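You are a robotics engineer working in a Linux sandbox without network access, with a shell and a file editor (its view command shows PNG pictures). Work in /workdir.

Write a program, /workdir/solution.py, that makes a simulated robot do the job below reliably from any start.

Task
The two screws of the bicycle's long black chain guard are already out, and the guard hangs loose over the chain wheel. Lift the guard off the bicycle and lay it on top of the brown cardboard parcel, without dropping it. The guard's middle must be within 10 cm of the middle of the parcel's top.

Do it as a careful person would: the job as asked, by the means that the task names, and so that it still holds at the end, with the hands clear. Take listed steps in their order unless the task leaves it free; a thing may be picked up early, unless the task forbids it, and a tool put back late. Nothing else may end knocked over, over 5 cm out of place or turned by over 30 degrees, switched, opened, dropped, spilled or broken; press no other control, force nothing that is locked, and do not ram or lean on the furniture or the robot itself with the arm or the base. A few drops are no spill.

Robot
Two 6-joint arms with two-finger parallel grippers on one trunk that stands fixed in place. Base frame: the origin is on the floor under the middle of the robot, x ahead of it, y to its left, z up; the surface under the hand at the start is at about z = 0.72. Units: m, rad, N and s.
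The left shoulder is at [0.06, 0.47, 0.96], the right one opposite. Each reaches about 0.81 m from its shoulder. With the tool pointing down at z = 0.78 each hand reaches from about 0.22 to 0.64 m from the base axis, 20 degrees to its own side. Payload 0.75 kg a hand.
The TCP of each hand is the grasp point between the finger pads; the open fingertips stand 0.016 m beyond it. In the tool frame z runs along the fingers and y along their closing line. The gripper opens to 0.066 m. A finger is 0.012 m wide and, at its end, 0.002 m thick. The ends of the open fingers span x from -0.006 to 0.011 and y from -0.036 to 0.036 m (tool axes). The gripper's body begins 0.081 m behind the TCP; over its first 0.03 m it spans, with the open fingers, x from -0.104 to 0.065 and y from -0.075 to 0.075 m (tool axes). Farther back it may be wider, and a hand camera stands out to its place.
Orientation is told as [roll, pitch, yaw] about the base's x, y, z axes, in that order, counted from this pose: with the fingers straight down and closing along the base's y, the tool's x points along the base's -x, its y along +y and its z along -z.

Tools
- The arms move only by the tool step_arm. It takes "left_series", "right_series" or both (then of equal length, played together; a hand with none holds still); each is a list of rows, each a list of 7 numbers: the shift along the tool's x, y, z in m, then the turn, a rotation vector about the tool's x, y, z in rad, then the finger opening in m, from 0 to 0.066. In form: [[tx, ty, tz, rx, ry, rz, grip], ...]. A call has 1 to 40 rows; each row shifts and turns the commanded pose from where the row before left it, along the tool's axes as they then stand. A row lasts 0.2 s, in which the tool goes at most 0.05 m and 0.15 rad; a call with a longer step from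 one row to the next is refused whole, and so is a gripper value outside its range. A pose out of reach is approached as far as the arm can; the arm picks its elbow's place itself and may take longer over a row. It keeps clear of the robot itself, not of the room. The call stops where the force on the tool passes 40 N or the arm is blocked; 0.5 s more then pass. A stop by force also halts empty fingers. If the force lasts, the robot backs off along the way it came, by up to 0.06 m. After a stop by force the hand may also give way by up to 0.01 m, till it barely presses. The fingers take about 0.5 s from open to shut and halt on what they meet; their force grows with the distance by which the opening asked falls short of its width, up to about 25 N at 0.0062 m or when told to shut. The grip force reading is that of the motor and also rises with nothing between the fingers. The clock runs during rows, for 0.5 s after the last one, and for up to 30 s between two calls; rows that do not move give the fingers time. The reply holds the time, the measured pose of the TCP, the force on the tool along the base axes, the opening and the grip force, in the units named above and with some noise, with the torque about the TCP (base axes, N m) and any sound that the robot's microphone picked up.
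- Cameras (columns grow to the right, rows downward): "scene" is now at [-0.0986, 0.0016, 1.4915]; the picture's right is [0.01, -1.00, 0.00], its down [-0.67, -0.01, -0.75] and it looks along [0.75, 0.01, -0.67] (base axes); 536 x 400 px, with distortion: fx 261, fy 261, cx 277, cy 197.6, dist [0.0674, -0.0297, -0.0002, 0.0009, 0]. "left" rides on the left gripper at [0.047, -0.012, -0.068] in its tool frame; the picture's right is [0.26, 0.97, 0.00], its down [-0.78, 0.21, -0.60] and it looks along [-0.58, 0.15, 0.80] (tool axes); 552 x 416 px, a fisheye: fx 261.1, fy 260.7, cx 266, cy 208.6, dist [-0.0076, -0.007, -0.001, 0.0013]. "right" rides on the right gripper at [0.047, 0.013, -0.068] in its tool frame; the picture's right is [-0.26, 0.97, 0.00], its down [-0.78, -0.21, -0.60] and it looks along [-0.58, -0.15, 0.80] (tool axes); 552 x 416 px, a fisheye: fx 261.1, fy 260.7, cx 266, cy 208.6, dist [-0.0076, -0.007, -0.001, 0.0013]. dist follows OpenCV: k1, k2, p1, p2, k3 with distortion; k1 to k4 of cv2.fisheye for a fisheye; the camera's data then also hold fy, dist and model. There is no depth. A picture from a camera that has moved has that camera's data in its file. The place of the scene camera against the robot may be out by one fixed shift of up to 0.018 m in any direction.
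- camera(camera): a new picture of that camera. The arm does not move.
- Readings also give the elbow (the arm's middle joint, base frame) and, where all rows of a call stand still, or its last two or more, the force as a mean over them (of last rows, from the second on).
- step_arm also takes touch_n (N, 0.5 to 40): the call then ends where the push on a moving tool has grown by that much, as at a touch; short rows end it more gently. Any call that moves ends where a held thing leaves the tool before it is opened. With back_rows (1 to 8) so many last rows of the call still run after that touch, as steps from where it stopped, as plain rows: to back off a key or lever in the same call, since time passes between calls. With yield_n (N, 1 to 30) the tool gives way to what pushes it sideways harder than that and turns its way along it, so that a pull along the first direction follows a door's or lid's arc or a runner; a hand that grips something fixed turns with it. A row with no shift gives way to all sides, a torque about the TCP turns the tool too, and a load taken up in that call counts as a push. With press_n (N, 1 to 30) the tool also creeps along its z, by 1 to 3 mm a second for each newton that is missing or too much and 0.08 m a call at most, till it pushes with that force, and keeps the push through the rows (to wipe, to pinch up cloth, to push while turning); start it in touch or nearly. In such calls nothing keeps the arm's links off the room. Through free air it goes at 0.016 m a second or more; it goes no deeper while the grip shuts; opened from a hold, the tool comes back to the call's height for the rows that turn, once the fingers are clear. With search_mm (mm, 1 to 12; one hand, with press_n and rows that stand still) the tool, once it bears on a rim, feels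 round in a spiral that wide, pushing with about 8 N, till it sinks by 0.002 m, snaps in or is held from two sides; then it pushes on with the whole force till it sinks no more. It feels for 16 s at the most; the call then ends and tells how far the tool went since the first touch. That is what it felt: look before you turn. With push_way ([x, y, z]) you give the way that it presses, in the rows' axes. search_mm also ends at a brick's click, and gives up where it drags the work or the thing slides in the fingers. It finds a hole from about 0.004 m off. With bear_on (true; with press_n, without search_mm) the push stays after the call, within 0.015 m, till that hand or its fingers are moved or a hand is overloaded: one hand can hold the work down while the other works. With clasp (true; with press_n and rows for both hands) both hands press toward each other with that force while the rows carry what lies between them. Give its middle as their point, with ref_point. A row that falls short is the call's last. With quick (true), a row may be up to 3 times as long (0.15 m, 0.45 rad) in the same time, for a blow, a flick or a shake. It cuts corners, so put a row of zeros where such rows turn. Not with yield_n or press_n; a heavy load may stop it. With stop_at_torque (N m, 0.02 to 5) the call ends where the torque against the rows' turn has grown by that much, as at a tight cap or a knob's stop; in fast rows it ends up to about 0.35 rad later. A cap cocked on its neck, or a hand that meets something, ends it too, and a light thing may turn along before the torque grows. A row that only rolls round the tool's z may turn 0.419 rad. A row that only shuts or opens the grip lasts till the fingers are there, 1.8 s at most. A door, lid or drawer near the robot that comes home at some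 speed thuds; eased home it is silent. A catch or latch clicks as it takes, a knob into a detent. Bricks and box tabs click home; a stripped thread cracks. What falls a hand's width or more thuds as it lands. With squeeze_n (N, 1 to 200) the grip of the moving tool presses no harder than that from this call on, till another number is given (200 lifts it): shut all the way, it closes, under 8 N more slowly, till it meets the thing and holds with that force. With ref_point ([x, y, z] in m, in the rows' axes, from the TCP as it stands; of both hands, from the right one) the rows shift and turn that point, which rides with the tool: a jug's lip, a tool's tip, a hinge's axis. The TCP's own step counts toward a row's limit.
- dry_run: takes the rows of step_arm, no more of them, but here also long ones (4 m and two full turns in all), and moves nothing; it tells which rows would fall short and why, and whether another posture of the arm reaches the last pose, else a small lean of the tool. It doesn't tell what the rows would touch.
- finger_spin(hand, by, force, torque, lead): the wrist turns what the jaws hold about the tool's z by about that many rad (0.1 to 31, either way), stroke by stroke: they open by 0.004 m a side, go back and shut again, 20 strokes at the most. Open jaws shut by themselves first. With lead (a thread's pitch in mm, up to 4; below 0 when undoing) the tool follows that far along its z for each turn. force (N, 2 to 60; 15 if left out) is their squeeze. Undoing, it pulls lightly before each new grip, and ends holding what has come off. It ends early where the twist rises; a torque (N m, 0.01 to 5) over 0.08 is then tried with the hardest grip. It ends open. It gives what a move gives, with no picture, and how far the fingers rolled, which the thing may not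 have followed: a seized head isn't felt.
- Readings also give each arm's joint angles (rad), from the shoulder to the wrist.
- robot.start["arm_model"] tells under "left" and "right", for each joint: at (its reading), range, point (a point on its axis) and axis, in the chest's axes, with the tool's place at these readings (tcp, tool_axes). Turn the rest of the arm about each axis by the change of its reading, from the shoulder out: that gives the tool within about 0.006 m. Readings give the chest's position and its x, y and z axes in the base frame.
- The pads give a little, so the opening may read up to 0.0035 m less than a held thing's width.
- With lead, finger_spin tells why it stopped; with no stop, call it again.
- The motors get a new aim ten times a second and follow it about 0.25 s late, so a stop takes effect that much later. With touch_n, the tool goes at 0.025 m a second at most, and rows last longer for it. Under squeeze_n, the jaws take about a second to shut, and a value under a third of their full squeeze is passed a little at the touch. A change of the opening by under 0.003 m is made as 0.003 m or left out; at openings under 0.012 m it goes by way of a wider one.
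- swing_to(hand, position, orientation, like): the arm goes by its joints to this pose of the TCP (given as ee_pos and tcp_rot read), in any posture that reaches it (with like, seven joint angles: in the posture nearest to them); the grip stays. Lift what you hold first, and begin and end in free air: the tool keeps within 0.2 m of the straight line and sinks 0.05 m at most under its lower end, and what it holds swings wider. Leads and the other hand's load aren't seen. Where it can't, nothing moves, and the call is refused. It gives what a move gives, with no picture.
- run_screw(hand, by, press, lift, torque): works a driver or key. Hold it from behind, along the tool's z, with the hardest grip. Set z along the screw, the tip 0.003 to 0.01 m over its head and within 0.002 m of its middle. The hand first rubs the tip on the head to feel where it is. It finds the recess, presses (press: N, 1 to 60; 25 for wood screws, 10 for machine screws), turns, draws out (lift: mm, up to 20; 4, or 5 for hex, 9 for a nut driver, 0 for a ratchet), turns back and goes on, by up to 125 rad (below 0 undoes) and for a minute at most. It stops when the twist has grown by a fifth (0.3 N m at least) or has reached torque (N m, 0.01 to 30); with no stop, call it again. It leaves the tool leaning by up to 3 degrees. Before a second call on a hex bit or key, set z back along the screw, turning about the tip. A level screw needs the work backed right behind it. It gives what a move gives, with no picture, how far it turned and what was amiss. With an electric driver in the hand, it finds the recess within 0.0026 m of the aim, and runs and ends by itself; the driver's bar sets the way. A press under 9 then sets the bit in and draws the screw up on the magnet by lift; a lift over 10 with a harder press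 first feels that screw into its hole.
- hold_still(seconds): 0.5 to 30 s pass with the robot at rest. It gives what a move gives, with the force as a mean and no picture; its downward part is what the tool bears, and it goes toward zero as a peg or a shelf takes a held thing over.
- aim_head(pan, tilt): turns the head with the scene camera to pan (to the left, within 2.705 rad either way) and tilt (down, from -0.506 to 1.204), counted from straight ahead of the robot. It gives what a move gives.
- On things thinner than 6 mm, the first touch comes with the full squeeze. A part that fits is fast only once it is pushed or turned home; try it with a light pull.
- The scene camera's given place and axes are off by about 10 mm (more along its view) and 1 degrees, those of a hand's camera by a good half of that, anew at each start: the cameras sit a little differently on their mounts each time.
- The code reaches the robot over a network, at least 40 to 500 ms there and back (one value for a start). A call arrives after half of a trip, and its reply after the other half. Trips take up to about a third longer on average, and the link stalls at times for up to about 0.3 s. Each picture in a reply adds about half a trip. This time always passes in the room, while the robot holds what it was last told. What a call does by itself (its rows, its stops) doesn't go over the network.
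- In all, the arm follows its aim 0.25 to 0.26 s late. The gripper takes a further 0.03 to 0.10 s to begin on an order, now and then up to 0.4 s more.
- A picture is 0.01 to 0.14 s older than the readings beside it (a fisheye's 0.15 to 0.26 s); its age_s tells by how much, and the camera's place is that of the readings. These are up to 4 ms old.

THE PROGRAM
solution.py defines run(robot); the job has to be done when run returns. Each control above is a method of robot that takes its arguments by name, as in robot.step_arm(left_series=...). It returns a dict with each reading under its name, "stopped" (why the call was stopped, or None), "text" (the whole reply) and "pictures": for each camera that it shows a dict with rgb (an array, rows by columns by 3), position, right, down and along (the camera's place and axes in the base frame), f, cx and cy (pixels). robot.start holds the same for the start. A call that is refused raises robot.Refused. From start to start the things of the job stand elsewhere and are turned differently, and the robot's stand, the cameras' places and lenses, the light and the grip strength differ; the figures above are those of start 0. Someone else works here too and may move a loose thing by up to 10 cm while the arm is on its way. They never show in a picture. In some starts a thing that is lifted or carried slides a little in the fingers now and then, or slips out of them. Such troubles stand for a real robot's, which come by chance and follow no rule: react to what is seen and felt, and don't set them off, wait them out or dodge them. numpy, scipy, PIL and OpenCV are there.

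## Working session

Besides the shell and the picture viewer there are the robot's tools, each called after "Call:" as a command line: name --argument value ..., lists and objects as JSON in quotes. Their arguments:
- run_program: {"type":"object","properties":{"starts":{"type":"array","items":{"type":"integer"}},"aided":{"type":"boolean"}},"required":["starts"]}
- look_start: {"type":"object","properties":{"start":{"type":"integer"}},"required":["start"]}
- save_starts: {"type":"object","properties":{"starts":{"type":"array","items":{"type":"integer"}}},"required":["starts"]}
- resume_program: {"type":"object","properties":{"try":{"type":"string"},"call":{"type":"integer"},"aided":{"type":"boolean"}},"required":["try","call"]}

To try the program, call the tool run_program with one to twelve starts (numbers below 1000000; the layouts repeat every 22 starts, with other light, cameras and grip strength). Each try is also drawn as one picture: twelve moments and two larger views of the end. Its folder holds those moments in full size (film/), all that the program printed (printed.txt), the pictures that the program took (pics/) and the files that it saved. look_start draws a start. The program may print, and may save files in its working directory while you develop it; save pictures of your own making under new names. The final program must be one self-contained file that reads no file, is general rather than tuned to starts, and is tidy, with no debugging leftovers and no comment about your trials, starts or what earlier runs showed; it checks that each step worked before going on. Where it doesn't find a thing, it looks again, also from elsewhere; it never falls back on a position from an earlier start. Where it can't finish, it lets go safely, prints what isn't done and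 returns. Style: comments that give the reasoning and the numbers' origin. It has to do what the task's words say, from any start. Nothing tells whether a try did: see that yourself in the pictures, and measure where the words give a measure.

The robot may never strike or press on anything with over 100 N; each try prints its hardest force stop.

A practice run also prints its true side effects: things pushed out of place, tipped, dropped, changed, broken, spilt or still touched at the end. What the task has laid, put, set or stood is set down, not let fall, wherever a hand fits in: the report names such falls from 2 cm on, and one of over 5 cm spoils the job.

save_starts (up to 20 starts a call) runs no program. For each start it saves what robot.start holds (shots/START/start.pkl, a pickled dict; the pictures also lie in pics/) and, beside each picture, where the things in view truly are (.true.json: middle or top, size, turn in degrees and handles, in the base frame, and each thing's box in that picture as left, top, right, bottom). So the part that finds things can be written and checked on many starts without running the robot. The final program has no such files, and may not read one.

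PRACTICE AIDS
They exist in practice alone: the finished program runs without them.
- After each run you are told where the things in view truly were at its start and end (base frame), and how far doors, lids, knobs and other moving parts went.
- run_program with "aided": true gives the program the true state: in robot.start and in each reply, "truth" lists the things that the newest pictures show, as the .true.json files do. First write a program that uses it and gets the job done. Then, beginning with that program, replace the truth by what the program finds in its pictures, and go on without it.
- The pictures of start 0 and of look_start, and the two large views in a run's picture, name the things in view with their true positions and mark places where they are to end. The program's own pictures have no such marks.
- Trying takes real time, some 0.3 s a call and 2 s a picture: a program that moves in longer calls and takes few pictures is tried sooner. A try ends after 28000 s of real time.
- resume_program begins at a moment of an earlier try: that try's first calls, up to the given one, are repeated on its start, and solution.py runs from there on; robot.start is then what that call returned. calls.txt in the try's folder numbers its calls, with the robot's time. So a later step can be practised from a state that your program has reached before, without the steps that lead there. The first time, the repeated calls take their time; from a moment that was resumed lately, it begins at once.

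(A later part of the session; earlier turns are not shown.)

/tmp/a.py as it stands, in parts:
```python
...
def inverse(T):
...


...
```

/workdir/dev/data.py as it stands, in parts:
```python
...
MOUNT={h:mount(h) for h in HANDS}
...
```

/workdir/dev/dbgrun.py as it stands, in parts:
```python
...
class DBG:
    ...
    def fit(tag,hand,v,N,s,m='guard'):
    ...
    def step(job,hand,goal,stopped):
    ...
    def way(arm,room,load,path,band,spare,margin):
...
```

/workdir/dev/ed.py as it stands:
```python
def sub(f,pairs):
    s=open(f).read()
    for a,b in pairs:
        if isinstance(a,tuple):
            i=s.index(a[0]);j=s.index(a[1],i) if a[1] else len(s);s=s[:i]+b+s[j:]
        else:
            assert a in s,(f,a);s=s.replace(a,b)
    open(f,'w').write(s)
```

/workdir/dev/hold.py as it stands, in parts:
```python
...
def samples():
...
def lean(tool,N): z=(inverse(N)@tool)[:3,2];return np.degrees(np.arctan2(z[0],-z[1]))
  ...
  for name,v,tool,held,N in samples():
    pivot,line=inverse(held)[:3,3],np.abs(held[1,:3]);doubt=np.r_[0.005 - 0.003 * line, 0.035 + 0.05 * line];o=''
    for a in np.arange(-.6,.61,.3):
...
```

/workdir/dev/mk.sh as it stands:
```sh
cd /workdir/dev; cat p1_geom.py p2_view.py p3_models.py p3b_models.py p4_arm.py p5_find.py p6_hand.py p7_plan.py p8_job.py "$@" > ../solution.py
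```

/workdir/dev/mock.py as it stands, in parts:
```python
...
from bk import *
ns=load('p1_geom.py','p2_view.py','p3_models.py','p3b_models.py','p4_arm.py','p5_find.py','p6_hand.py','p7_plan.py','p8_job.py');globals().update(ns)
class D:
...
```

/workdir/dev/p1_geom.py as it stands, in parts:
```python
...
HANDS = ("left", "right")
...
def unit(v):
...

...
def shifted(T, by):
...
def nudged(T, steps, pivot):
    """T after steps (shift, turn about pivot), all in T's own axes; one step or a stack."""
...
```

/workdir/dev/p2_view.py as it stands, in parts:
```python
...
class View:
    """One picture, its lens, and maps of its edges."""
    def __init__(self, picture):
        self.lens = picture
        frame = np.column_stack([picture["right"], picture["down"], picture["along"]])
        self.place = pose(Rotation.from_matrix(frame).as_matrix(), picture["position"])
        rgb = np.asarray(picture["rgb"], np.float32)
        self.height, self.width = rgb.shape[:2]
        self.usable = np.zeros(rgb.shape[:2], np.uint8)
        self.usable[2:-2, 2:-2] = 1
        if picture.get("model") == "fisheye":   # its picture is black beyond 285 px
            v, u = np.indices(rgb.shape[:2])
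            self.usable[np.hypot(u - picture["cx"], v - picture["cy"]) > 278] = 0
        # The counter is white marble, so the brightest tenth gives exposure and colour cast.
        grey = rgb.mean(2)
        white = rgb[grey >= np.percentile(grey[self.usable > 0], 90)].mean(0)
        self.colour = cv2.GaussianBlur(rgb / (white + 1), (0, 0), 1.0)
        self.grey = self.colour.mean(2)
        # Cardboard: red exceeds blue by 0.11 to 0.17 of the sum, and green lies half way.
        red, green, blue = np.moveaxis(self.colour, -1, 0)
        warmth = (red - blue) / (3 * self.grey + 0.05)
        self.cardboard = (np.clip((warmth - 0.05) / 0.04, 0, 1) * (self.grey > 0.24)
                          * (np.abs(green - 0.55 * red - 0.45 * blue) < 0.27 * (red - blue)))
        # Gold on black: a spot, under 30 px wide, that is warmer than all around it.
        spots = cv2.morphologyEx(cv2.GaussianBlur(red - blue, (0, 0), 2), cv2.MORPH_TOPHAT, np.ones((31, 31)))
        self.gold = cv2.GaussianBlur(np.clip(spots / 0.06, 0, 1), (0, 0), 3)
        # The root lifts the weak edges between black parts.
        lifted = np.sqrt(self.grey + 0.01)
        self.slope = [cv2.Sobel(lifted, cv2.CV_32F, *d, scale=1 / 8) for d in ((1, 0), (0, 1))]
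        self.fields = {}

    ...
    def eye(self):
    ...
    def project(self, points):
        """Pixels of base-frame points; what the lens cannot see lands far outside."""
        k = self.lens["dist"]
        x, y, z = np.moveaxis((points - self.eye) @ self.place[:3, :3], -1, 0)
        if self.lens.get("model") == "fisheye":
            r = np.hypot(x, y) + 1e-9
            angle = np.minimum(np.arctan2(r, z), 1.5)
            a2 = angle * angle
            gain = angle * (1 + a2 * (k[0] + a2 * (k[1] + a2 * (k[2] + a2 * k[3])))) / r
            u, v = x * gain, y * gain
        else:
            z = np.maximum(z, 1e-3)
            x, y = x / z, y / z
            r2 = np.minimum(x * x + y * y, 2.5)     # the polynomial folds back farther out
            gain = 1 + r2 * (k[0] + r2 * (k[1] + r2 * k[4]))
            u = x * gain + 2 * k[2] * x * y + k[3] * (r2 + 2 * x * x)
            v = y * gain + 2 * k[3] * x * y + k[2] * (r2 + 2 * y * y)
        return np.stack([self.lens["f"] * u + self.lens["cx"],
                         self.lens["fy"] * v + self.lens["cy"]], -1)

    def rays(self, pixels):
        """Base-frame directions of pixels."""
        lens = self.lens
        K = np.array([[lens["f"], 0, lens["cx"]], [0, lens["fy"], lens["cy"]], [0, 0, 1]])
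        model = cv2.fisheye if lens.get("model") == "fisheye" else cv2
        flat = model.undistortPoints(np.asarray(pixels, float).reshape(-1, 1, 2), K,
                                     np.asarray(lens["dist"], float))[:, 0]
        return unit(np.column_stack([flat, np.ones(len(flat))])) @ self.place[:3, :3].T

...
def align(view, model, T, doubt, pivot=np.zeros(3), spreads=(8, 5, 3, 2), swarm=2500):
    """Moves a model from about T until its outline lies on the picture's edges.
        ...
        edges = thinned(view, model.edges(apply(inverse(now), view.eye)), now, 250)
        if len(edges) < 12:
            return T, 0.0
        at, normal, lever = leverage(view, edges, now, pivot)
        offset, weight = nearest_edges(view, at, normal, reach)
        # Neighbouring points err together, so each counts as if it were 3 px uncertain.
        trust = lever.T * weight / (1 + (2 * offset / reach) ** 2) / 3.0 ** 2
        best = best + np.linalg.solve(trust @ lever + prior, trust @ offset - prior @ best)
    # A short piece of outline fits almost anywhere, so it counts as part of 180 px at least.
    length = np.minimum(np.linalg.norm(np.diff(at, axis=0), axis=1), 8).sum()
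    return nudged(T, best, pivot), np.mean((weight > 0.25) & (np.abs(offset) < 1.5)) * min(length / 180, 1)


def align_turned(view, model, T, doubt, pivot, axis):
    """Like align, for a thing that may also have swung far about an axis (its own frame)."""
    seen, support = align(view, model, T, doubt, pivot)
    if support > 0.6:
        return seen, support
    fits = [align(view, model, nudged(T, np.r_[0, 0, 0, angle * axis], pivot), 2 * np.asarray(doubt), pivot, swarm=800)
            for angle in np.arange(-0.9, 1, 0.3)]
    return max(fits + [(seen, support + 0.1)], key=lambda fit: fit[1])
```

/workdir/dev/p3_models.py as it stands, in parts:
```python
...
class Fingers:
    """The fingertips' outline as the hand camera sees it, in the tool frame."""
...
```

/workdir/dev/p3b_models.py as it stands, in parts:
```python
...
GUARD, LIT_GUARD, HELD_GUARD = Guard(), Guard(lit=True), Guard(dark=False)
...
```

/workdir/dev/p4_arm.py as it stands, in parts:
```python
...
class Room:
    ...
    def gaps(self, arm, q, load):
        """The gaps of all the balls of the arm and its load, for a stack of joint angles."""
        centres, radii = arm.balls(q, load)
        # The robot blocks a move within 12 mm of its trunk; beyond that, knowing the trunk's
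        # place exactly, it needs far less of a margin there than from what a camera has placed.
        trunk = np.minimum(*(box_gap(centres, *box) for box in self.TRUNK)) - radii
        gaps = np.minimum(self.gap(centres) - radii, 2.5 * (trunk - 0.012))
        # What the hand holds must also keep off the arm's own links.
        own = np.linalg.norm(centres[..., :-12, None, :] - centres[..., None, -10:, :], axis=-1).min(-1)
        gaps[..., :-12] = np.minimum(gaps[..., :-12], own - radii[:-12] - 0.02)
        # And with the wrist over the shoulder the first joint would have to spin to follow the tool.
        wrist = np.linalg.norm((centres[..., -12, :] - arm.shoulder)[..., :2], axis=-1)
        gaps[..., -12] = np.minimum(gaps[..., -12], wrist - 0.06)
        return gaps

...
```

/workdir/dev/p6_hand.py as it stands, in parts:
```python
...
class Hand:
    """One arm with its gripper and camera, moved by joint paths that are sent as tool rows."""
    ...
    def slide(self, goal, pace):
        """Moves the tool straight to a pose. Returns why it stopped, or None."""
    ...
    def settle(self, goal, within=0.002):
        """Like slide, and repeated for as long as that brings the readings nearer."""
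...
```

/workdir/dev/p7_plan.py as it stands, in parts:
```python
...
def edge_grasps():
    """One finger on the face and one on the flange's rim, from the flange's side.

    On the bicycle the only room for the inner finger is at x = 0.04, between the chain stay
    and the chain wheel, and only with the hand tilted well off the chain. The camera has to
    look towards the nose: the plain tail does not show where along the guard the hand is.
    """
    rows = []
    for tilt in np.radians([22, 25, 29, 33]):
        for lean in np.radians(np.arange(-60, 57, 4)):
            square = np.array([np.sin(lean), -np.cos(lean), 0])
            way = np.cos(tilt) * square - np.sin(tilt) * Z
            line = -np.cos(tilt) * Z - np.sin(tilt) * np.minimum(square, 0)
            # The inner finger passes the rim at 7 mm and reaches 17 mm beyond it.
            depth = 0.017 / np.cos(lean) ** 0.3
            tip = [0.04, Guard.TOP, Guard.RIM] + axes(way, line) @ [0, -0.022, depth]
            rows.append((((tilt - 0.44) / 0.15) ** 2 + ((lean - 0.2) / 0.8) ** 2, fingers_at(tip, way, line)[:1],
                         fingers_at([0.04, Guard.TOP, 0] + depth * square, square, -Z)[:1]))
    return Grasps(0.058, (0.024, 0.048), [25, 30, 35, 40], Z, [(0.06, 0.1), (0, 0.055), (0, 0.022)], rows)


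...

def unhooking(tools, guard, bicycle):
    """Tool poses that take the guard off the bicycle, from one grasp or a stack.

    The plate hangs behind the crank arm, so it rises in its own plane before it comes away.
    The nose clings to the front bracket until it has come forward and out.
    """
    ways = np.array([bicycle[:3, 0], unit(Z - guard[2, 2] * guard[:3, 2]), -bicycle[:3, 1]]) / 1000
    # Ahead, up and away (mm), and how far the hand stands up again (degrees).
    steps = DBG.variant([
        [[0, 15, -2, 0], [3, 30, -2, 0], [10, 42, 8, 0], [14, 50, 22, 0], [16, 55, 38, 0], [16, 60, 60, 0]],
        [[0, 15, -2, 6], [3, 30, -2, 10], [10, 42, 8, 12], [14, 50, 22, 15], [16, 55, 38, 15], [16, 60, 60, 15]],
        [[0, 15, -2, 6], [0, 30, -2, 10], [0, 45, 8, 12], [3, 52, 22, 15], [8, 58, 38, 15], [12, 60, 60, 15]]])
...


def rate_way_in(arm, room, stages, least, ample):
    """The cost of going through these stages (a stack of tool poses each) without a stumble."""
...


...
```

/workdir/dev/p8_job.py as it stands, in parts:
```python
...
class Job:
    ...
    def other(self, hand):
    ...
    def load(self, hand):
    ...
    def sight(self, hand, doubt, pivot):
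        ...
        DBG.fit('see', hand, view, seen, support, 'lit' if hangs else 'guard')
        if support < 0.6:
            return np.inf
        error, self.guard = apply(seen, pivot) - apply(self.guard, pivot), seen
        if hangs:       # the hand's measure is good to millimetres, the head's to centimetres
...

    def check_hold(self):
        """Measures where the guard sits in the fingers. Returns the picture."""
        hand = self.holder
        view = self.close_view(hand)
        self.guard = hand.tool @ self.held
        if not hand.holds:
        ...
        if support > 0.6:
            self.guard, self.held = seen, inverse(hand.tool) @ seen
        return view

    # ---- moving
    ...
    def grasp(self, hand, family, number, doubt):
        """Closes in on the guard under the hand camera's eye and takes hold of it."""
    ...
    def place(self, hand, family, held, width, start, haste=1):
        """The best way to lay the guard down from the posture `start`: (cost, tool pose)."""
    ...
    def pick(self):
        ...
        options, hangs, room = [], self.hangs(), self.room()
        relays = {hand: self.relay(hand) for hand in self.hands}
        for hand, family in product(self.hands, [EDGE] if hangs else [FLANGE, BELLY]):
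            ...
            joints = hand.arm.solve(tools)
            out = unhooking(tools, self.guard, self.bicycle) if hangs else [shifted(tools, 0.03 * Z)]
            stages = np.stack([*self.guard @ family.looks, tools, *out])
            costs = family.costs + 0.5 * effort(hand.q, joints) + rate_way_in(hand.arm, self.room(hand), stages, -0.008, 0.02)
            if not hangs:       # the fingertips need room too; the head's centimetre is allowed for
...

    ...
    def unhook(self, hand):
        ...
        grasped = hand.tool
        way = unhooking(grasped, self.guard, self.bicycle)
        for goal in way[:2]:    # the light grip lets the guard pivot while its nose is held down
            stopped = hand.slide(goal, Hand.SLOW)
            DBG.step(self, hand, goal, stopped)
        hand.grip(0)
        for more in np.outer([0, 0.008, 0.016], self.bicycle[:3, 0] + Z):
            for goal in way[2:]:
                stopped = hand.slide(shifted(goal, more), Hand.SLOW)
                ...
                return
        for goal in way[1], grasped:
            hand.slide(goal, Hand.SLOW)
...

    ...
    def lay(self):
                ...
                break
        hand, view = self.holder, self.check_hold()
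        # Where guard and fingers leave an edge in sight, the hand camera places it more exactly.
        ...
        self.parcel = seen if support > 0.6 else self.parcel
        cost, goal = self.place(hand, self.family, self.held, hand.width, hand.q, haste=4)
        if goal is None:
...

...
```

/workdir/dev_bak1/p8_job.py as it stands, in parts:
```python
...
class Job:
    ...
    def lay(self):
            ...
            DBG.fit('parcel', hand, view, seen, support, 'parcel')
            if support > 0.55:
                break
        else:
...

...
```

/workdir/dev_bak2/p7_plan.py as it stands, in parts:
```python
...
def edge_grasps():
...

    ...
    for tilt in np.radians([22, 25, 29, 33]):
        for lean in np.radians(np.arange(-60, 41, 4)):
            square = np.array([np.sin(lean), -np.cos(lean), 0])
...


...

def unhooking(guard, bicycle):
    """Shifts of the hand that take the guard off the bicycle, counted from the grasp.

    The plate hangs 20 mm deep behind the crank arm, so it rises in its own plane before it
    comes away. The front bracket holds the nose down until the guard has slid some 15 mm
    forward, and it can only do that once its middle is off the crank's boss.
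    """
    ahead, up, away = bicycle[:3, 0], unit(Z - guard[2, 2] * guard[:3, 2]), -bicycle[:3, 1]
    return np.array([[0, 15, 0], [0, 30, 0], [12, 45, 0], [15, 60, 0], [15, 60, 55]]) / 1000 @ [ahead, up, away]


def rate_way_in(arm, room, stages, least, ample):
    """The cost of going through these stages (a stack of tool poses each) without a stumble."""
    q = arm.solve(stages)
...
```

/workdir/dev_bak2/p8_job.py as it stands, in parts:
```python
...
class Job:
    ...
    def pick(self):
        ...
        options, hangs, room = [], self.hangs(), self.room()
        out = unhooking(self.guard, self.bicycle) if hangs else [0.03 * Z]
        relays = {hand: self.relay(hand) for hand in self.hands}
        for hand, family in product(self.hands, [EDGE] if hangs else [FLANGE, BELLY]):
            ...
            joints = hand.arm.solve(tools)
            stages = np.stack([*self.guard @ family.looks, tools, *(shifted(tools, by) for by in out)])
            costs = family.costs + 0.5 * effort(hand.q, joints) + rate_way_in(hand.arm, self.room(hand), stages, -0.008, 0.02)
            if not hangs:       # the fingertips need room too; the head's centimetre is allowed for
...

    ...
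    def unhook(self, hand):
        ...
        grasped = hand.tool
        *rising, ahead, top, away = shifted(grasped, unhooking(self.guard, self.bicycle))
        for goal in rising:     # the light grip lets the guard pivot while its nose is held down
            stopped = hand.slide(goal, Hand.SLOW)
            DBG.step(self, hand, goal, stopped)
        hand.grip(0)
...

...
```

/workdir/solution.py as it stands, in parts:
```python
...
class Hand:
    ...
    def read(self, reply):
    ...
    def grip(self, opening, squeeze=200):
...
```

View /workdir/runs/057_start400/film.png

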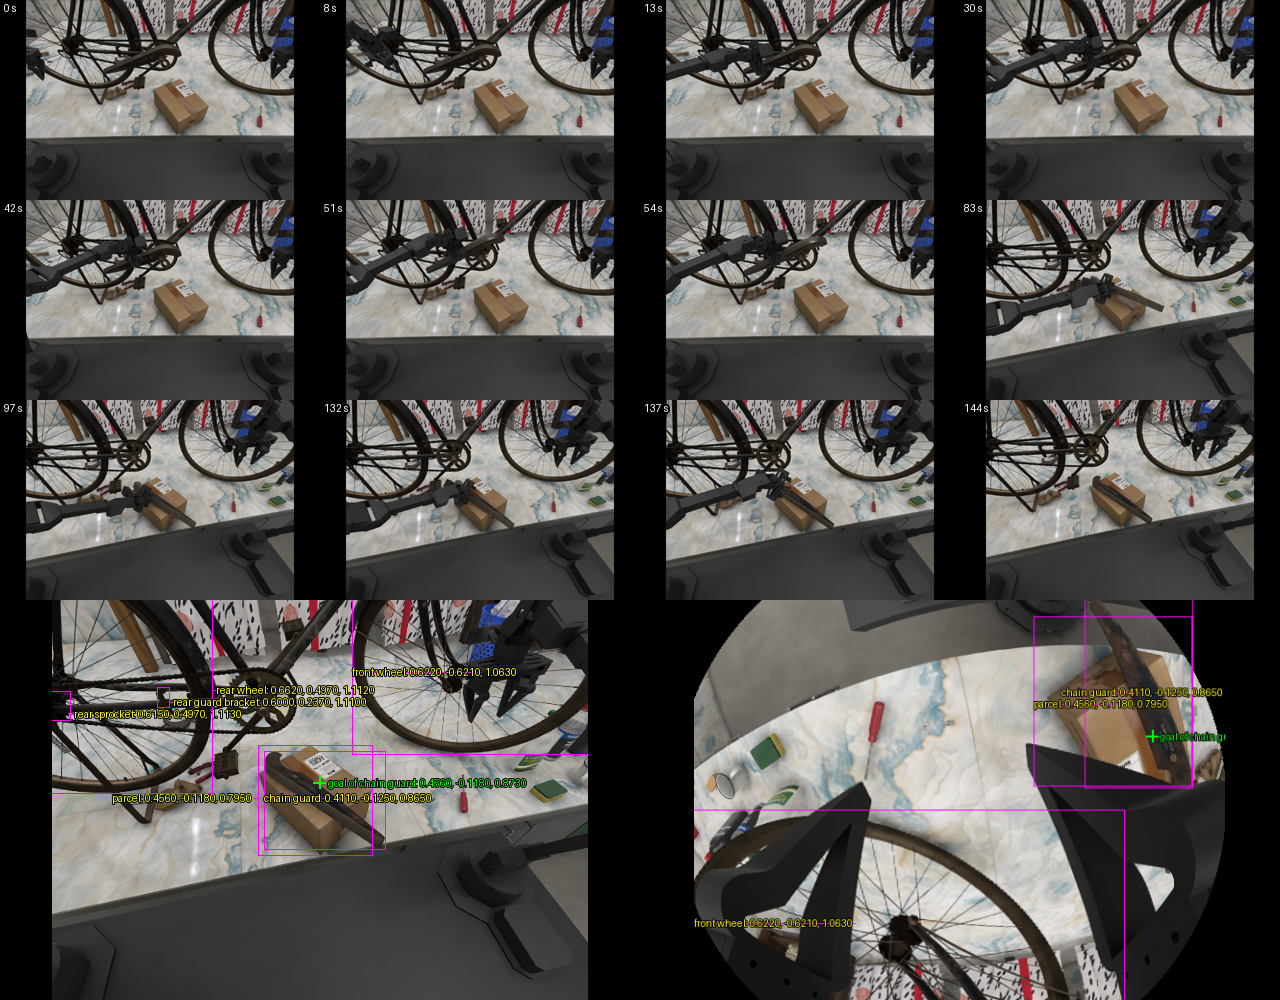

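```bash
cd /workdir/dev; python3 - <<'E'
from ed import sub
sub('p2_view.py',[(('    # A short piece of outline fits','def align_turned'),'''    # A short piece of outline fits almost anywhere; the guard's is 180 px or more from the head
    # and 420 px or more from a hand.
    length = 6 * len(np.unique(np.round(at / 6), axis=0)) / (420 if view.fisheye else 180)
    return nudged(T, best, pivot), np.mean((weight > 0.25) & (np.abs(offset) < 1.5)) * min(length, 1)


'''),
('''        self.lens = picture
''','''        self.lens, self.fisheye = picture, picture.get("model") == "fisheye"
'''),
('''        if picture.get("model") == "fisheye":   # its picture''','''        if self.fisheye:                        # its picture'''),
('''        if self.lens.get("model") == "fisheye":''','''        if self.fisheye:'''),
('''cv2.fisheye if lens.get("model") == "fisheye" else cv2''','''cv2.fisheye if self.fisheye else cv2'''),
('''    if support > 0.6:
        return seen, support
''','''    if support > 0.7:
        return seen, support
'''),
('''    return max(fits + [(seen, support + 0.1)], key=lambda fit: fit[1])
''','''    other = max(fits, key=lambda fit: fit[1])
    return other if other[1] > support + 0.1 else (seen, support)
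''')])
sub('p4_arm.py',[('''        own = np.linalg.norm(centres[..., :-12, None, :] - centres[..., None, -10:, :], axis=-1).min(-1)
''','''        own = np.min([np.linalg.norm(centres[..., :-12, :] - centres[..., [i], :], axis=-1) for i in range(-10, 0)], 0)
''')])
sub('p7_plan.py',[('np.arange(-60, 57, 4)','np.arange(-60, 41, 4)'),('(0.024, 0.048)','(0.024, 0.053)'),
(('def unhooking(','def rate_way_in'),'''def unhooking(guard, bicycle):
    """Shifts of the hand that take the guard off the bicycle, counted from the grasp.

    The plate hangs behind the crank arm, and pulled outward it would only turn the crank: so
    it rises in its own plane first. The front bracket holds the nose down until the guard has
    slid some 15 mm forward.
    """
    ahead, up, away = bicycle[:3, 0], unit(Z - guard[2, 2] * guard[:3, 2]), -bicycle[:3, 1]
    steps = [[0, 15, -2], [3, 32, -2], [11, 44, 2], [15, 57, 8], [16, 68, 14], [16, 68, 35], [16, 68, 60]]
    return np.array(steps) / 1000 @ [ahead, up, away]


''')])
sub('p8_job.py',[
('''        if support < 0.6:
            return np.inf
''','''        if support < (0.5 if doubt is self.FINE else 0.6):
            return np.inf
'''),
('''        if support > 0.6:
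            self.guard, self.held''','''        if support > 0.55:
            self.guard, self.held'''),
('''0.035 + 0.05 * line]''','''0.035 + 0.08 * line]'''),
('''            out = unhooking(tools, self.guard, self.bicycle) if hangs else [shifted(tools, 0.03 * Z)]
            stages = np.stack([*self.guard @ family.looks, tools, *out])
''','''            stages = np.stack([*self.guard @ family.looks, tools, *(shifted(tools, by) for by in out)])
'''),
('''        relays = {''','''        out = unhooking(self.guard, self.bicycle) if hangs else [0.03 * Z]
        relays = {'''),
('''        way = unhooking(grasped, self.guard, self.bicycle)
        for goal in way[:2]:    # the light grip lets the guard pivot while its nose is held down
            stopped = hand.slide(goal, Hand.SLOW)
''','''        way = shifted(grasped, unhooking(self.guard, self.bicycle))
        for goal in way[:2]:    # the light grip lets the guard pivot while its nose is held down
            stopped = hand.settle(goal, 0.016 if goal[2, 3] == way[0, 2, 3] else 0.008)
'''),
(('        hand, view = self.holder, self.check_hold()','        cost, goal = self.place(hand, self.family, self.held, hand.width, hand.q, haste'),'''        hand = self.holder
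        self.check_hold()
'''),
('''        """Measures where the guard sits in the fingers. Returns the picture."""''','''        """Measures where the guard sits in the fingers."""'''),
('''inverse(hand.tool) @ seen
        return view
''','''inverse(hand.tool) @ seen
''')])
E
cat > n8.py <<'E'
from hold import *
for name,v,tool,held,N in samples():
    pivot,line=inverse(held)[:3,3],np.abs(held[1,:3]);doubt=np.r_[0.005 - 0.003 * line, 0.035 + 0.08 * line]
    T,s=align_turned(v,HELD_GUARD,tool@held,doubt,pivot,held[1,:3]);print(name,f'{lean(tool,tool@held):.0f}>{lean(tool,T):.0f} {s:.2f}',end=' | ')
print()
for n in (0,5,7,200,210,220,230,240):
  for h in HANDS:
    v=View(pickle.load(open(f'../shots/{n}/start.pkl','rb'))['pictures'][h]);v.place=MOUNT[h]
    print(f"{align(v,Fingers(.066),np.eye(4),[.005,.004,.005,.006,.006,.006],v.eye,swarm=800)[1]:.2f}",end=' ')
E
OMP_NUM_THREADS=1 python3 n8.py
```

```text
057:399 28>31 0.87 | 057:400 12>6 0.77 | 057:403 32>25 0.62 | 057:405 24>12 0.71 | 057:421 28>23 0.81 | 057:425 40>27 0.71 | 057:427 32>26 0.84 | 057:443 32>30 0.80 | 057:444 12>15 0.73 | 057:447 36>35 0.71 | 057:449 28>17 0.63 | 
0.85 0.92 0.99 0.80 0.98 0.99 0.81 0.95 0.92 0.99 0.89 0.90 0.90 0.94 0.96 0.96 
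```

```bash
cd /workdir/dev; python3 - <<'E'
from ed import sub
sub('p7_plan.py',[('[[0, 15, -2], [3, 32, -2],','[[3, 32, -2],')])
sub('p8_job.py',[(('        way = shifted(grasped, unhooking','        hand.grip(0)\n        for more'),'''        raised, *way = shifted(grasped, unhooking(self.guard, self.bicycle))
        stopped = hand.settle(raised, 0.008)      # in the light grip it pivots about its nose
        DBG.step(self, hand, raised, stopped)
'''),('for goal in way[2:]:','for goal in way:'),('for goal in way[1], grasped:','for goal in raised, grasped:')])
E
sh mk.sh dbgrun.py; python3 -c "import ast;ast.parse(open('../solution.py').read())"
```

```text
(no output)
```

Call:
run_program --starts '[465,471,469,466,463,474,476,480]' --aided true

```text
start 465: the program ran to its end; ended at 172 s after 85 calls; force stops 3, the hardest at 40 N; side effects: none; picture: runs/058_start465/film.png
truly, at the start (base frame, m): chain guard middle [0.705, 0.223, 1.022], turned -92.0 degrees; parcel middle [0.534, -0.097, 0.795], turned 102.0 degrees; stand catch middle [0.68, 0.631, 1.092], turned to -0.0 degrees (shut 0.0, open 90.0); rear guard bracket middle [0.699, 0.337, 1.11], turned to 0.0 degrees (shut 0.0, open 0.0); front wheel middle [0.722, -0.521, 1.063], turned to -0.6 degrees (shut 0.0, open 360.0); rear sprocket middle [0.715, 0.597, 1.112], turned to -2.3 degrees (shut 0.0, open 360.0); right pedal middle [0.612, 0.232, 0.942], turned to 0.0 degrees (shut 0.0, open 360.0)
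truly, at the end (base frame, m): chain guard middle [0.553, -0.117, 0.885], turned 135.0 degrees; parcel middle [0.534, -0.097, 0.795], turned 102.0 degrees; stand catch middle [0.68, 0.631, 1.092], turned to -0.0 degrees (shut 0.0, open 90.0); rear guard bracket middle [0.699, 0.337, 1.11], turned to -0.0 degrees (shut 0.0, open 0.0); front wheel middle [0.721, -0.521, 1.062], turned to -0.6 degrees (shut 0.0, open 360.0); rear sprocket middle [0.715, 0.597, 1.112], turned to -52.4 degrees (shut 0.0, open 360.0)
truly, parts that move: stand catch turns from 0 (shut) to 90 (open) degrees: -0 at the start, -0 to -0 on the way, -0 at the end; rear guard bracket turns from 0 (shut) to 0 (open) degrees: 0 at the start, 0 to 0 on the way, -0 at the end; front wheel turns from 0 (shut) to 360 (open) degrees: -0.6 at the start, -0.6 to -0.6 on the way, -0.6 at the end; rear sprocket turns from 0 (shut) to 360 (open) degrees: -2.3 at the start, -52.4 to -2.3 on the way, -52.4 at the end; right pedal turns from 0 (shut) to 360 (open) degrees: 0 at the start, 0 to 0 on the way, 0 at the end; rear brake stirrup slides from 0 (shut) to 4 (open) mm: -0 at the start, -0 to -0 on the way, -0 at the end; rear wheel turns from 0 (shut) to 360 (open) degrees: 0 at the start, 0 to 0 on the way, 0 at the end; pedal crank turns from 0 (shut) to 360 (open) degrees: -1 at the start, -21.8 to -1 on the way, -21.8 at the end
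The guard lies on the parcel.

start 471: the program ran to its end; ended at 169 s after 87 calls; force stops 1, the hardest at 40 N; side effects: none; picture: runs/058_start471/film.png
truly, at the start (base frame, m): chain guard middle [0.705, 0.223, 1.022], turned -92.0 degrees; parcel middle [0.556, -0.077, 0.795], turned -148.0 degrees; stand catch middle [0.68, 0.631, 1.092], turned to -0.0 degrees (shut 0.0, open 90.0); rear guard bracket middle [0.699, 0.337, 1.11], turned to 0.0 degrees (shut 0.0, open 0.0); front wheel middle [0.722, -0.521, 1.063], turned to -0.6 degrees (shut 0.0, open 360.0); rear sprocket middle [0.715, 0.597, 1.112], turned to -2.3 degrees (shut 0.0, open 360.0); right pedal middle [0.612, 0.232, 0.942], turned to 0.0 degrees (shut 0.0, open 360.0)
truly, at the end (base frame, m): chain guard middle [0.552, -0.085, 0.885], turned 166.0 degrees; parcel middle [0.556, -0.077, 0.795], turned -148.0 degrees; stand catch middle [0.68, 0.631, 1.092], turned to -0.0 degrees (shut 0.0, open 90.0); rear guard bracket middle [0.7, 0.337, 1.11], turned to -0.0 degrees (shut 0.0, open 0.0); front wheel middle [0.722, -0.521, 1.063], turned to -0.6 degrees (shut 0.0, open 360.0); rear sprocket middle [0.715, 0.597, 1.113], turned to -6.7 degrees (shut 0.0, open 360.0)
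truly, parts that move: stand catch turns from 0 (shut) to 90 (open) degrees: -0 at the start, -0 to -0 on the way, -0 at the end; rear guard bracket turns from 0 (shut) to 0 (open) degrees: 0 at the start, 0 to 0 on the way, -0 at the end; front wheel turns from 0 (shut) to 360 (open) degrees: -0.6 at the start, -0.6 to -0.6 on the way, -0.6 at the end; rear sprocket turns from 0 (shut) to 360 (open) degrees: -2.3 at the start, -6.7 to -2.3 on the way, -6.7 at the end; right pedal turns from 0 (shut) to 360 (open) degrees: 0 at the start, 0 to 0 on the way, 0 at the end; rear brake stirrup slides from 0 (shut) to 4 (open) mm: -0 at the start, -0 to -0 on the way, -0 at the end; rear wheel turns from 0 (shut) to 360 (open) degrees: 0 at the start, 0 to 0 on the way, 0 at the end; pedal crank turns from 0 (shut) to 360 (open) degrees: -1 at the start, -2.8 to -1 on the way, -2.8 at the end
The guard lies on the parcel.

start 469: the program ran to its end; ended at 182 s after 81 calls; force stops 0; side effects: none; picture: runs/058_start469/film.png
truly, at the start (base frame, m): chain guard middle [0.624, 0.162, 1.022], turned -47.0 degrees; parcel middle [0.685, -0.166, 0.795], turned -137.0 degrees; bicycle stand middle [0.411, 0.453, 0.887], turned to -0.0 degrees (shut 0.0, open 72.0); brown rag middle [0.467, 0.345, 0.735], its own corners [[0.486, 0.395, 0.721], [0.418, 0.438, 0.72], [0.439, 0.34, 0.721], [0.545, 0.351, 0.722]], 25% lying open; short screw middle [0.585, 0.376, 0.724], turned -15.0 degrees; stand catch middle [0.317, 0.432, 1.092], turned to -0.0 degrees (shut 0.0, open 90.0); pliers handle middle [0.637, 0.335, 0.729], turned to -0.0 degrees (shut -13.0, open 22.0); combination pliers middle [0.651, 0.36, 0.728], turned -45.0 degrees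; rear sprocket middle [0.366, 0.433, 1.112], turned to -2.3 degrees (shut 0.0, open 360.0); rear wheel middle [0.399, 0.466, 1.112], turned to 0.0 degrees (shut 0.0, open 360.0); right pedal middle [0.552, 0.102, 0.942], turned to 0.0 degrees (shut 0.0, open 360.0)
truly, at the end (base frame, m): chain guard middle [0.66, -0.159, 0.885], turned 137.0 degrees; parcel middle [0.685, -0.166, 0.795], turned -137.0 degrees; stand catch middle [0.317, 0.432, 1.092], turned to -0.0 degrees (shut 0.0, open 90.0); rear sprocket middle [0.366, 0.432, 1.112], turned to -3.4 degrees (shut 0.0, open 360.0); rear wheel middle [0.399, 0.466, 1.112], turned to 0.0 degrees (shut 0.0, open 360.0); rear guard bracket middle [0.539, 0.238, 1.11], turned to -0.0 degrees (shut 0.0, open 0.0); bicycle stand middle [0.411, 0.453, 0.887], turned to -0.0 degrees (shut 0.0, open 72.0); rear brake stirrup middle [0.649, 0.213, 1.053], slid to -0.0 (shut 0.0, open 0.004); right pedal middle [0.552, 0.101, 0.941], turned to 0.0 degrees (shut 0.0, open 360.0)
truly, parts that move: bicycle stand turns from 0 (shut) to 72 (open) degrees: -0 at the start, -0 to -0 on the way, -0 at the end; stand catch turns from 0 (shut) to 90 (open) degrees: -0 at the start, -0 to -0 on the way, -0 at the end; pliers handle turns from -13 (shut) to 22 (open) degrees: -0 at the start, -0 to -0 on the way, -0 at the end; rear sprocket turns from 0 (shut) to 360 (open) degrees: -2.3 at the start, -3.4 to -2.3 on the way, -3.4 at the end; rear wheel turns from 0 (shut) to 360 (open) degrees: 0 at the start, 0 to 0 on the way, 0 at the end; right pedal turns from 0 (shut) to 360 (open) degrees: 0 at the start, 0 to 0 on the way, 0 at the end; rear guard bracket turns from 0 (shut) to 0 (open) degrees: 0 at the start,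 0 to 0 on the way, -0 at the end; rear brake stirrup slides from 0 (shut) to 4 (open) mm: -0 at the start, -0 to -0 on the way, -0 at the end
The guard lies on the parcel.

start 466: the program ran to its end; ended at 169 s after 85 calls; force stops 0; side effects: none; picture: runs/058_start466/film.png
truly, at the start (base frame, m): chain guard middle [0.605, 0.123, 1.022], turned -92.0 degrees; parcel middle [0.456, -0.118, 0.795], turned 30.0 degrees; stand catch middle [0.58, 0.531, 1.092], turned to -0.0 degrees (shut 0.0, open 90.0); rear sprocket middle [0.615, 0.497, 1.112], turned to -2.3 degrees (shut 0.0, open 360.0); rear wheel middle [0.662, 0.497, 1.112], turned to 0.0 degrees (shut 0.0, open 360.0); front wheel middle [0.622, -0.621, 1.063], turned to -0.6 degrees (shut 0.0, open 360.0); rear guard bracket middle [0.599, 0.237, 1.11], turned to 0.0 degrees (shut 0.0, open 0.0); front brake stirrup middle [0.639, -0.448, 1.407], slid to -0.0 (shut 0.0, open 0.004)
truly, at the end (base frame, m): chain guard middle [0.483, -0.102, 0.885], turned 153.0 degrees; parcel middle [0.456, -0.118, 0.795], turned 30.0 degrees; stand catch middle [0.58, 0.531, 1.092], turned to -0.0 degrees (shut 0.0, open 90.0); rear sprocket middle [0.615, 0.497, 1.112], turned to -3.5 degrees (shut 0.0, open 360.0); rear wheel middle [0.662, 0.497, 1.112], turned to 0.0 degrees (shut 0.0, open 360.0); front wheel middle [0.622, -0.621, 1.062], turned to -0.6 degrees (shut 0.0, open 360.0); rear guard bracket middle [0.599, 0.237, 1.11], turned to -0.0 degrees (shut 0.0, open 0.0); front brake stirrup middle [0.638, -0.448, 1.406], slid to -0.0 (shut 0.0, open 0.004)
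truly, parts that move: stand catch turns from 0 (shut) to 90 (open) degrees: -0 at the start, -0 to -0 on the way, -0 at the end; rear sprocket turns from 0 (shut) to 360 (open) degrees: -2.3 at the start, -3.5 to -2.3 on the way, -3.5 at the end; rear wheel turns from 0 (shut) to 360 (open) degrees: 0 at the start, 0 to 0 on the way, 0 at the end; front wheel turns from 0 (shut) to 360 (open) degrees: -0.6 at the start, -0.6 to -0.6 on the way, -0.6 at the end; rear guard bracket turns from 0 (shut) to 0 (open) degrees: 0 at the start, 0 to 0 on the way, -0 at the end; front brake stirrup slides from 0 (shut) to 4 (open) mm: -0 at the start, -0 to -0 on the way, -0 at the end; right pedal turns from 0 (shut) to 360 (open) degrees: 0 at the start, 0 to 0 on the way, 0 at the end; bicycle stand turns from 0 (shut) to 72 (open) degrees: -0 at the start, -0 to -0 on the way, -0 at the end
The guard lies on the parcel.

start 463: the program ran to its end; ended at 179 s after 84 calls; force stops 0; side effects: none; picture: runs/058_start463/film.png
truly, at the start (base frame, m): chain guard middle [0.555, 0.073, 1.022], turned -92.0 degrees; parcel middle [0.374, -0.302, 0.795], turned 119.0 degrees; stand catch middle [0.53, 0.481, 1.092], turned to -0.0 degrees (shut 0.0, open 90.0); rear sprocket middle [0.565, 0.447, 1.112], turned to -2.3 degrees (shut 0.0, open 360.0); rear wheel middle [0.612, 0.447, 1.112], turned to 0.0 degrees (shut 0.0, open 360.0); front wheel middle [0.572, -0.671, 1.063], turned to -0.6 degrees (shut 0.0, open 360.0); rear guard bracket middle [0.549, 0.187, 1.11], turned to 0.0 degrees (shut 0.0, open 0.0); long brake rod middle [0.589, -0.235, 1.269], slid to -0.0 (shut -0.001, open 0.005); bicycle stand middle [0.611, 0.43,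 0.887], turned to -0.0 degrees (shut 0.0, open 72.0)
truly, at the end (base frame, m): chain guard middle [0.353, -0.28, 0.885], turned 109.0 degrees; parcel middle [0.374, -0.302, 0.795], turned 119.0 degrees; rear wheel middle [0.612, 0.447, 1.112], turned to 0.0 degrees (shut 0.0, open 360.0); front wheel middle [0.572, -0.671, 1.062], turned to -0.6 degrees (shut 0.0, open 360.0); front brake stirrup middle [0.588, -0.498, 1.406], slid to -0.0 (shut 0.0, open 0.004); long brake rod middle [0.589, -0.235, 1.269], slid to -0.0 (shut -0.001, open 0.005); rear guard bracket middle [0.549, 0.187, 1.11], turned to -0.0 degrees (shut 0.0, open 0.0); front guard bracket middle [0.558, -0.15, 1.087], turned to 0.0 degrees (shut 0.0, open 0.0); bicycle stand middle [0.611, 0.43, 0.887], turned to -0.0 degrees (shut 0.0, open 72.0)
truly, parts that move: stand catch turns from 0 (shut) to 90 (open) degrees: -0 at the start, -0 to -0 on the way, -0 at the end; rear sprocket turns from 0 (shut) to 360 (open) degrees: -2.3 at the start, -3.5 to -2.3 on the way, -3.5 at the end; rear wheel turns from 0 (shut) to 360 (open) degrees: 0 at the start, 0 to 0 on the way, 0 at the end; front wheel turns from 0 (shut) to 360 (open) degrees: -0.6 at the start, -0.6 to -0.6 on the way, -0.6 at the end; rear guard bracket turns from 0 (shut) to 0 (open) degrees: 0 at the start, 0 to 0 on the way, -0 at the end; long brake rod slides from -1 (shut) to 5 (open) mm: -0 at the start, -0 to -0 on the way, -0 at the end; bicycle stand turns from 0 (shut) to 72 (open) degrees: -0 at the start, -0 to -0 on the way, -0 at the end; right pedal turns from 0 (shut) to 360 (open) degrees: 0 at the start, 0 to 0 on the way, 0 at the end
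The guard lies on the parcel.

start 474: the program ran to its end; ended at 125 s after 63 calls; force stops 0; side effects: none; picture: runs/058_start474/film.png
truly, at the start (base frame, m): chain guard middle [0.555, 0.073, 1.022], turned -92.0 degrees; parcel middle [0.434, -0.14, 0.795], turned 61.0 degrees; stand catch middle [0.53, 0.481, 1.092], turned to -0.0 degrees (shut 0.0, open 90.0); rear sprocket middle [0.565, 0.447, 1.112], turned to -2.3 degrees (shut 0.0, open 360.0); rear wheel middle [0.612, 0.447, 1.112], turned to 0.0 degrees (shut 0.0, open 360.0); front wheel middle [0.572, -0.671, 1.063], turned to -0.6 degrees (shut 0.0, open 360.0); rear guard bracket middle [0.549, 0.187, 1.11], turned to 0.0 degrees (shut 0.0, open 0.0); front brake stirrup middle [0.589, -0.498, 1.407], slid to -0.0 (shut 0.0, open 0.004); long brake rod middle [0.589, -0.235, 1.269], slid to -0.0 (shut -0.001, open 0.005); upper bell crank middle [0.59, -0.375, 1.423], turned to -0.0 degrees (shut -3.0, open 15.0); bicycle stand middle [0.611, 0.43, 0.887], turned to -0.0 degrees (shut 0.0, open 72.0)
truly, at the end (base frame, m): chain guard middle [0.429, -0.155, 0.866], turned 45.0 degrees; parcel middle [0.434, -0.14, 0.795], turned 61.0 degrees; stand catch middle [0.53, 0.481, 1.092], turned to -0.0 degrees (shut 0.0, open 90.0); rear sprocket middle [0.565, 0.447, 1.112], turned to -3.9 degrees (shut 0.0, open 360.0); rear wheel middle [0.612, 0.447, 1.112], turned to 0.0 degrees (shut 0.0, open 360.0); front wheel middle [0.572, -0.671, 1.062], turned to -0.6 degrees (shut 0.0, open 360.0); front brake stirrup middle [0.588, -0.498, 1.406], slid to -0.0 (shut 0.0, open 0.004); rear guard bracket middle [0.549, 0.187, 1.11], turned to -0.0 degrees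 (shut 0.0, open 0.0); long brake rod middle [0.589, -0.235, 1.269], slid to -0.0 (shut -0.001, open 0.005); upper bell crank middle [0.59, -0.375, 1.423], turned to -0.0 degrees (shut -3.0, open 15.0); front guard bracket middle [0.558, -0.15, 1.087], turned to 0.0 degrees (shut 0.0, open 0.0); bicycle stand middle [0.611, 0.43, 0.887], turned to -0.0 degrees (shut 0.0, open 72.0)
truly, parts that move: stand catch turns from 0 (shut) to 90 (open) degrees: -0 at the start, -0 to -0 on the way, -0 at the end; rear sprocket turns from 0 (shut) to 360 (open) degrees: -2.3 at the start, -4 to -2.3 on the way, -3.9 at the end; rear wheel turns from 0 (shut) to 360 (open) degrees: 0 at the start, 0 to 0 on the way, 0 at the end; front wheel turns from 0 (shut) to 360 (open) degrees: -0.6 at the start, -0.6 to -0.6 on the way, -0.6 at the end; rear guard bracket turns from 0 (shut) to 0 (open) degrees: 0 at the start, 0 to 0 on the way, -0 at the end; front brake stirrup slides from 0 (shut) to 4 (open) mm: -0 at the start, -0 to -0 on the way, -0 at the end; long brake rod slides from -1 (shut) to 5 (open) mm: -0 at the start, -0 to -0 on the way, -0 at the end; upper bell crank turns from -3 (shut) to 15 (open) degrees: -0 at the start, -0 to -0 on the way, -0 at the end
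The guard lies on the parcel.

start 476: the program ran to its end; ended at 129 s after 63 calls; force stops 0; side effects: none; picture: runs/058_start476/film.png
truly, at the start (base frame, m): chain guard middle [0.555, 0.073, 1.022], turned -92.0 degrees; parcel middle [0.414, -0.124, 0.795], turned 162.0 degrees; stand catch middle [0.53, 0.481, 1.092], turned to -0.0 degrees (shut 0.0, open 90.0); rear sprocket middle [0.565, 0.447, 1.112], turned to -2.3 degrees (shut 0.0, open 360.0); rear wheel middle [0.612, 0.447, 1.112], turned to 0.0 degrees (shut 0.0, open 360.0); front wheel middle [0.572, -0.671, 1.063], turned to -0.6 degrees (shut 0.0, open 360.0); rear guard bracket middle [0.549, 0.187, 1.11], turned to 0.0 degrees (shut 0.0, open 0.0); front brake stirrup middle [0.589, -0.498, 1.407], slid to -0.0 (shut 0.0, open 0.004); long brake rod middle [0.589, -0.235, 1.269], slid to -0.0 (shut -0.001, open 0.005); bicycle stand middle [0.611, 0.43, 0.887], turned to -0.0 degrees (shut 0.0, open 72.0)
truly, at the end (base frame, m): chain guard middle [0.403, -0.156, 0.866], turned 38.0 degrees; parcel middle [0.414, -0.124, 0.795], turned 162.0 degrees; rear sprocket middle [0.565, 0.447, 1.112], turned to -3.6 degrees (shut 0.0, open 360.0); rear wheel middle [0.612, 0.447, 1.112], turned to 0.0 degrees (shut 0.0, open 360.0); front wheel middle [0.572, -0.671, 1.062], turned to -0.6 degrees (shut 0.0, open 360.0); front brake stirrup middle [0.589, -0.498, 1.407], slid to -0.0 (shut 0.0, open 0.004); rear guard bracket middle [0.549, 0.187, 1.11], turned to -0.0 degrees (shut 0.0, open 0.0); long brake rod middle [0.589, -0.235, 1.269], slid to -0.0 (shut -0.001, open 0.005); front guard bracket middle [0.558, -0.15, 1.087], turned to 0.0 degrees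 (shut 0.0, open 0.0); bicycle stand middle [0.611, 0.43, 0.887], turned to -0.0 degrees (shut 0.0, open 72.0)
truly, parts that move: stand catch turns from 0 (shut) to 90 (open) degrees: -0 at the start, -0 to -0 on the way, -0 at the end; rear sprocket turns from 0 (shut) to 360 (open) degrees: -2.3 at the start, -3.6 to -2.3 on the way, -3.6 at the end; rear wheel turns from 0 (shut) to 360 (open) degrees: 0 at the start, 0 to 0 on the way, 0 at the end; front wheel turns from 0 (shut) to 360 (open) degrees: -0.6 at the start, -0.6 to -0.6 on the way, -0.6 at the end; rear guard bracket turns from 0 (shut) to 0 (open) degrees: 0 at the start, 0 to 0 on the way, -0 at the end; front brake stirrup slides from 0 (shut) to 4 (open) mm: -0 at the start, -0 to -0 on the way, -0 at the end; long brake rod slides from -1 (shut) to 5 (open) mm: -0 at the start, -0 to -0 on the way, -0 at the end; bicycle stand turns from 0 (shut) to 72 (open) degrees: -0 at the start, -0 to -0 on the way, -0 at the end
The guard lies on the parcel.

start 480: the program ran to its end; ended at 195 s after 80 calls; force stops 0; side effects: none; picture: runs/058_start480/film.png
truly, at the start (base frame, m): chain guard middle [0.655, 0.173, 1.022], turned -92.0 degrees; parcel middle [0.495, -0.238, 0.795], turned 21.0 degrees; stand catch middle [0.63, 0.581, 1.092], turned to -0.0 degrees (shut 0.0, open 90.0); rear sprocket middle [0.665, 0.547, 1.112], turned to -2.3 degrees (shut 0.0, open 360.0); rear guard bracket middle [0.649, 0.287, 1.11], turned to 0.0 degrees (shut 0.0, open 0.0); front wheel middle [0.672, -0.571, 1.063], turned to -0.6 degrees (shut 0.0, open 360.0); rear wheel middle [0.712, 0.547, 1.112], turned to 0.0 degrees (shut 0.0, open 360.0); right pedal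 middle [0.562, 0.182, 0.942], turned to 0.0 degrees (shut 0.0, open 360.0)
truly, at the end (base frame, m): chain guard middle [0.496, -0.23, 0.885], turned -145.0 degrees; parcel middle [0.495, -0.238, 0.795], turned 21.0 degrees; front wheel middle [0.672, -0.571, 1.062], turned to -0.6 degrees (shut 0.0, open 360.0); rear guard bracket middle [0.649, 0.287, 1.11], turned to -0.0 degrees (shut 0.0, open 0.0); rear wheel middle [0.712, 0.547, 1.112], turned to 0.0 degrees (shut 0.0, open 360.0)
truly, parts that move: stand catch turns from 0 (shut) to 90 (open) degrees: -0 at the start, -0 to -0 on the way, -0 at the end; rear sprocket turns from 0 (shut) to 360 (open) degrees: -2.3 at the start, -3.5 to -2.3 on the way, -3.5 at the end; rear guard bracket turns from 0 (shut) to 0 (open) degrees: 0 at the start, 0 to 0 on the way, -0 at the end; front wheel turns from 0 (shut) to 360 (open) degrees: -0.6 at the start, -0.6 to -0.6 on the way, -0.6 at the end; rear wheel turns from 0 (shut) to 360 (open) degrees: 0 at the start, 0 to 0 on the way, 0 at the end; right pedal turns from 0 (shut) to 360 (open) degrees: 0 at the start, 0 to 0 on the way, 0 at the end; rear brake stirrup slides from 0 (shut) to 4 (open) mm: -0 at the start, -0 to -0 on the way, -0 at the end; bicycle stand turns from 0 (shut) to 72 (open) degrees: -0 at the start, -0 to -0 on the way, -0 at the end
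The guard lies on the parcel.
```

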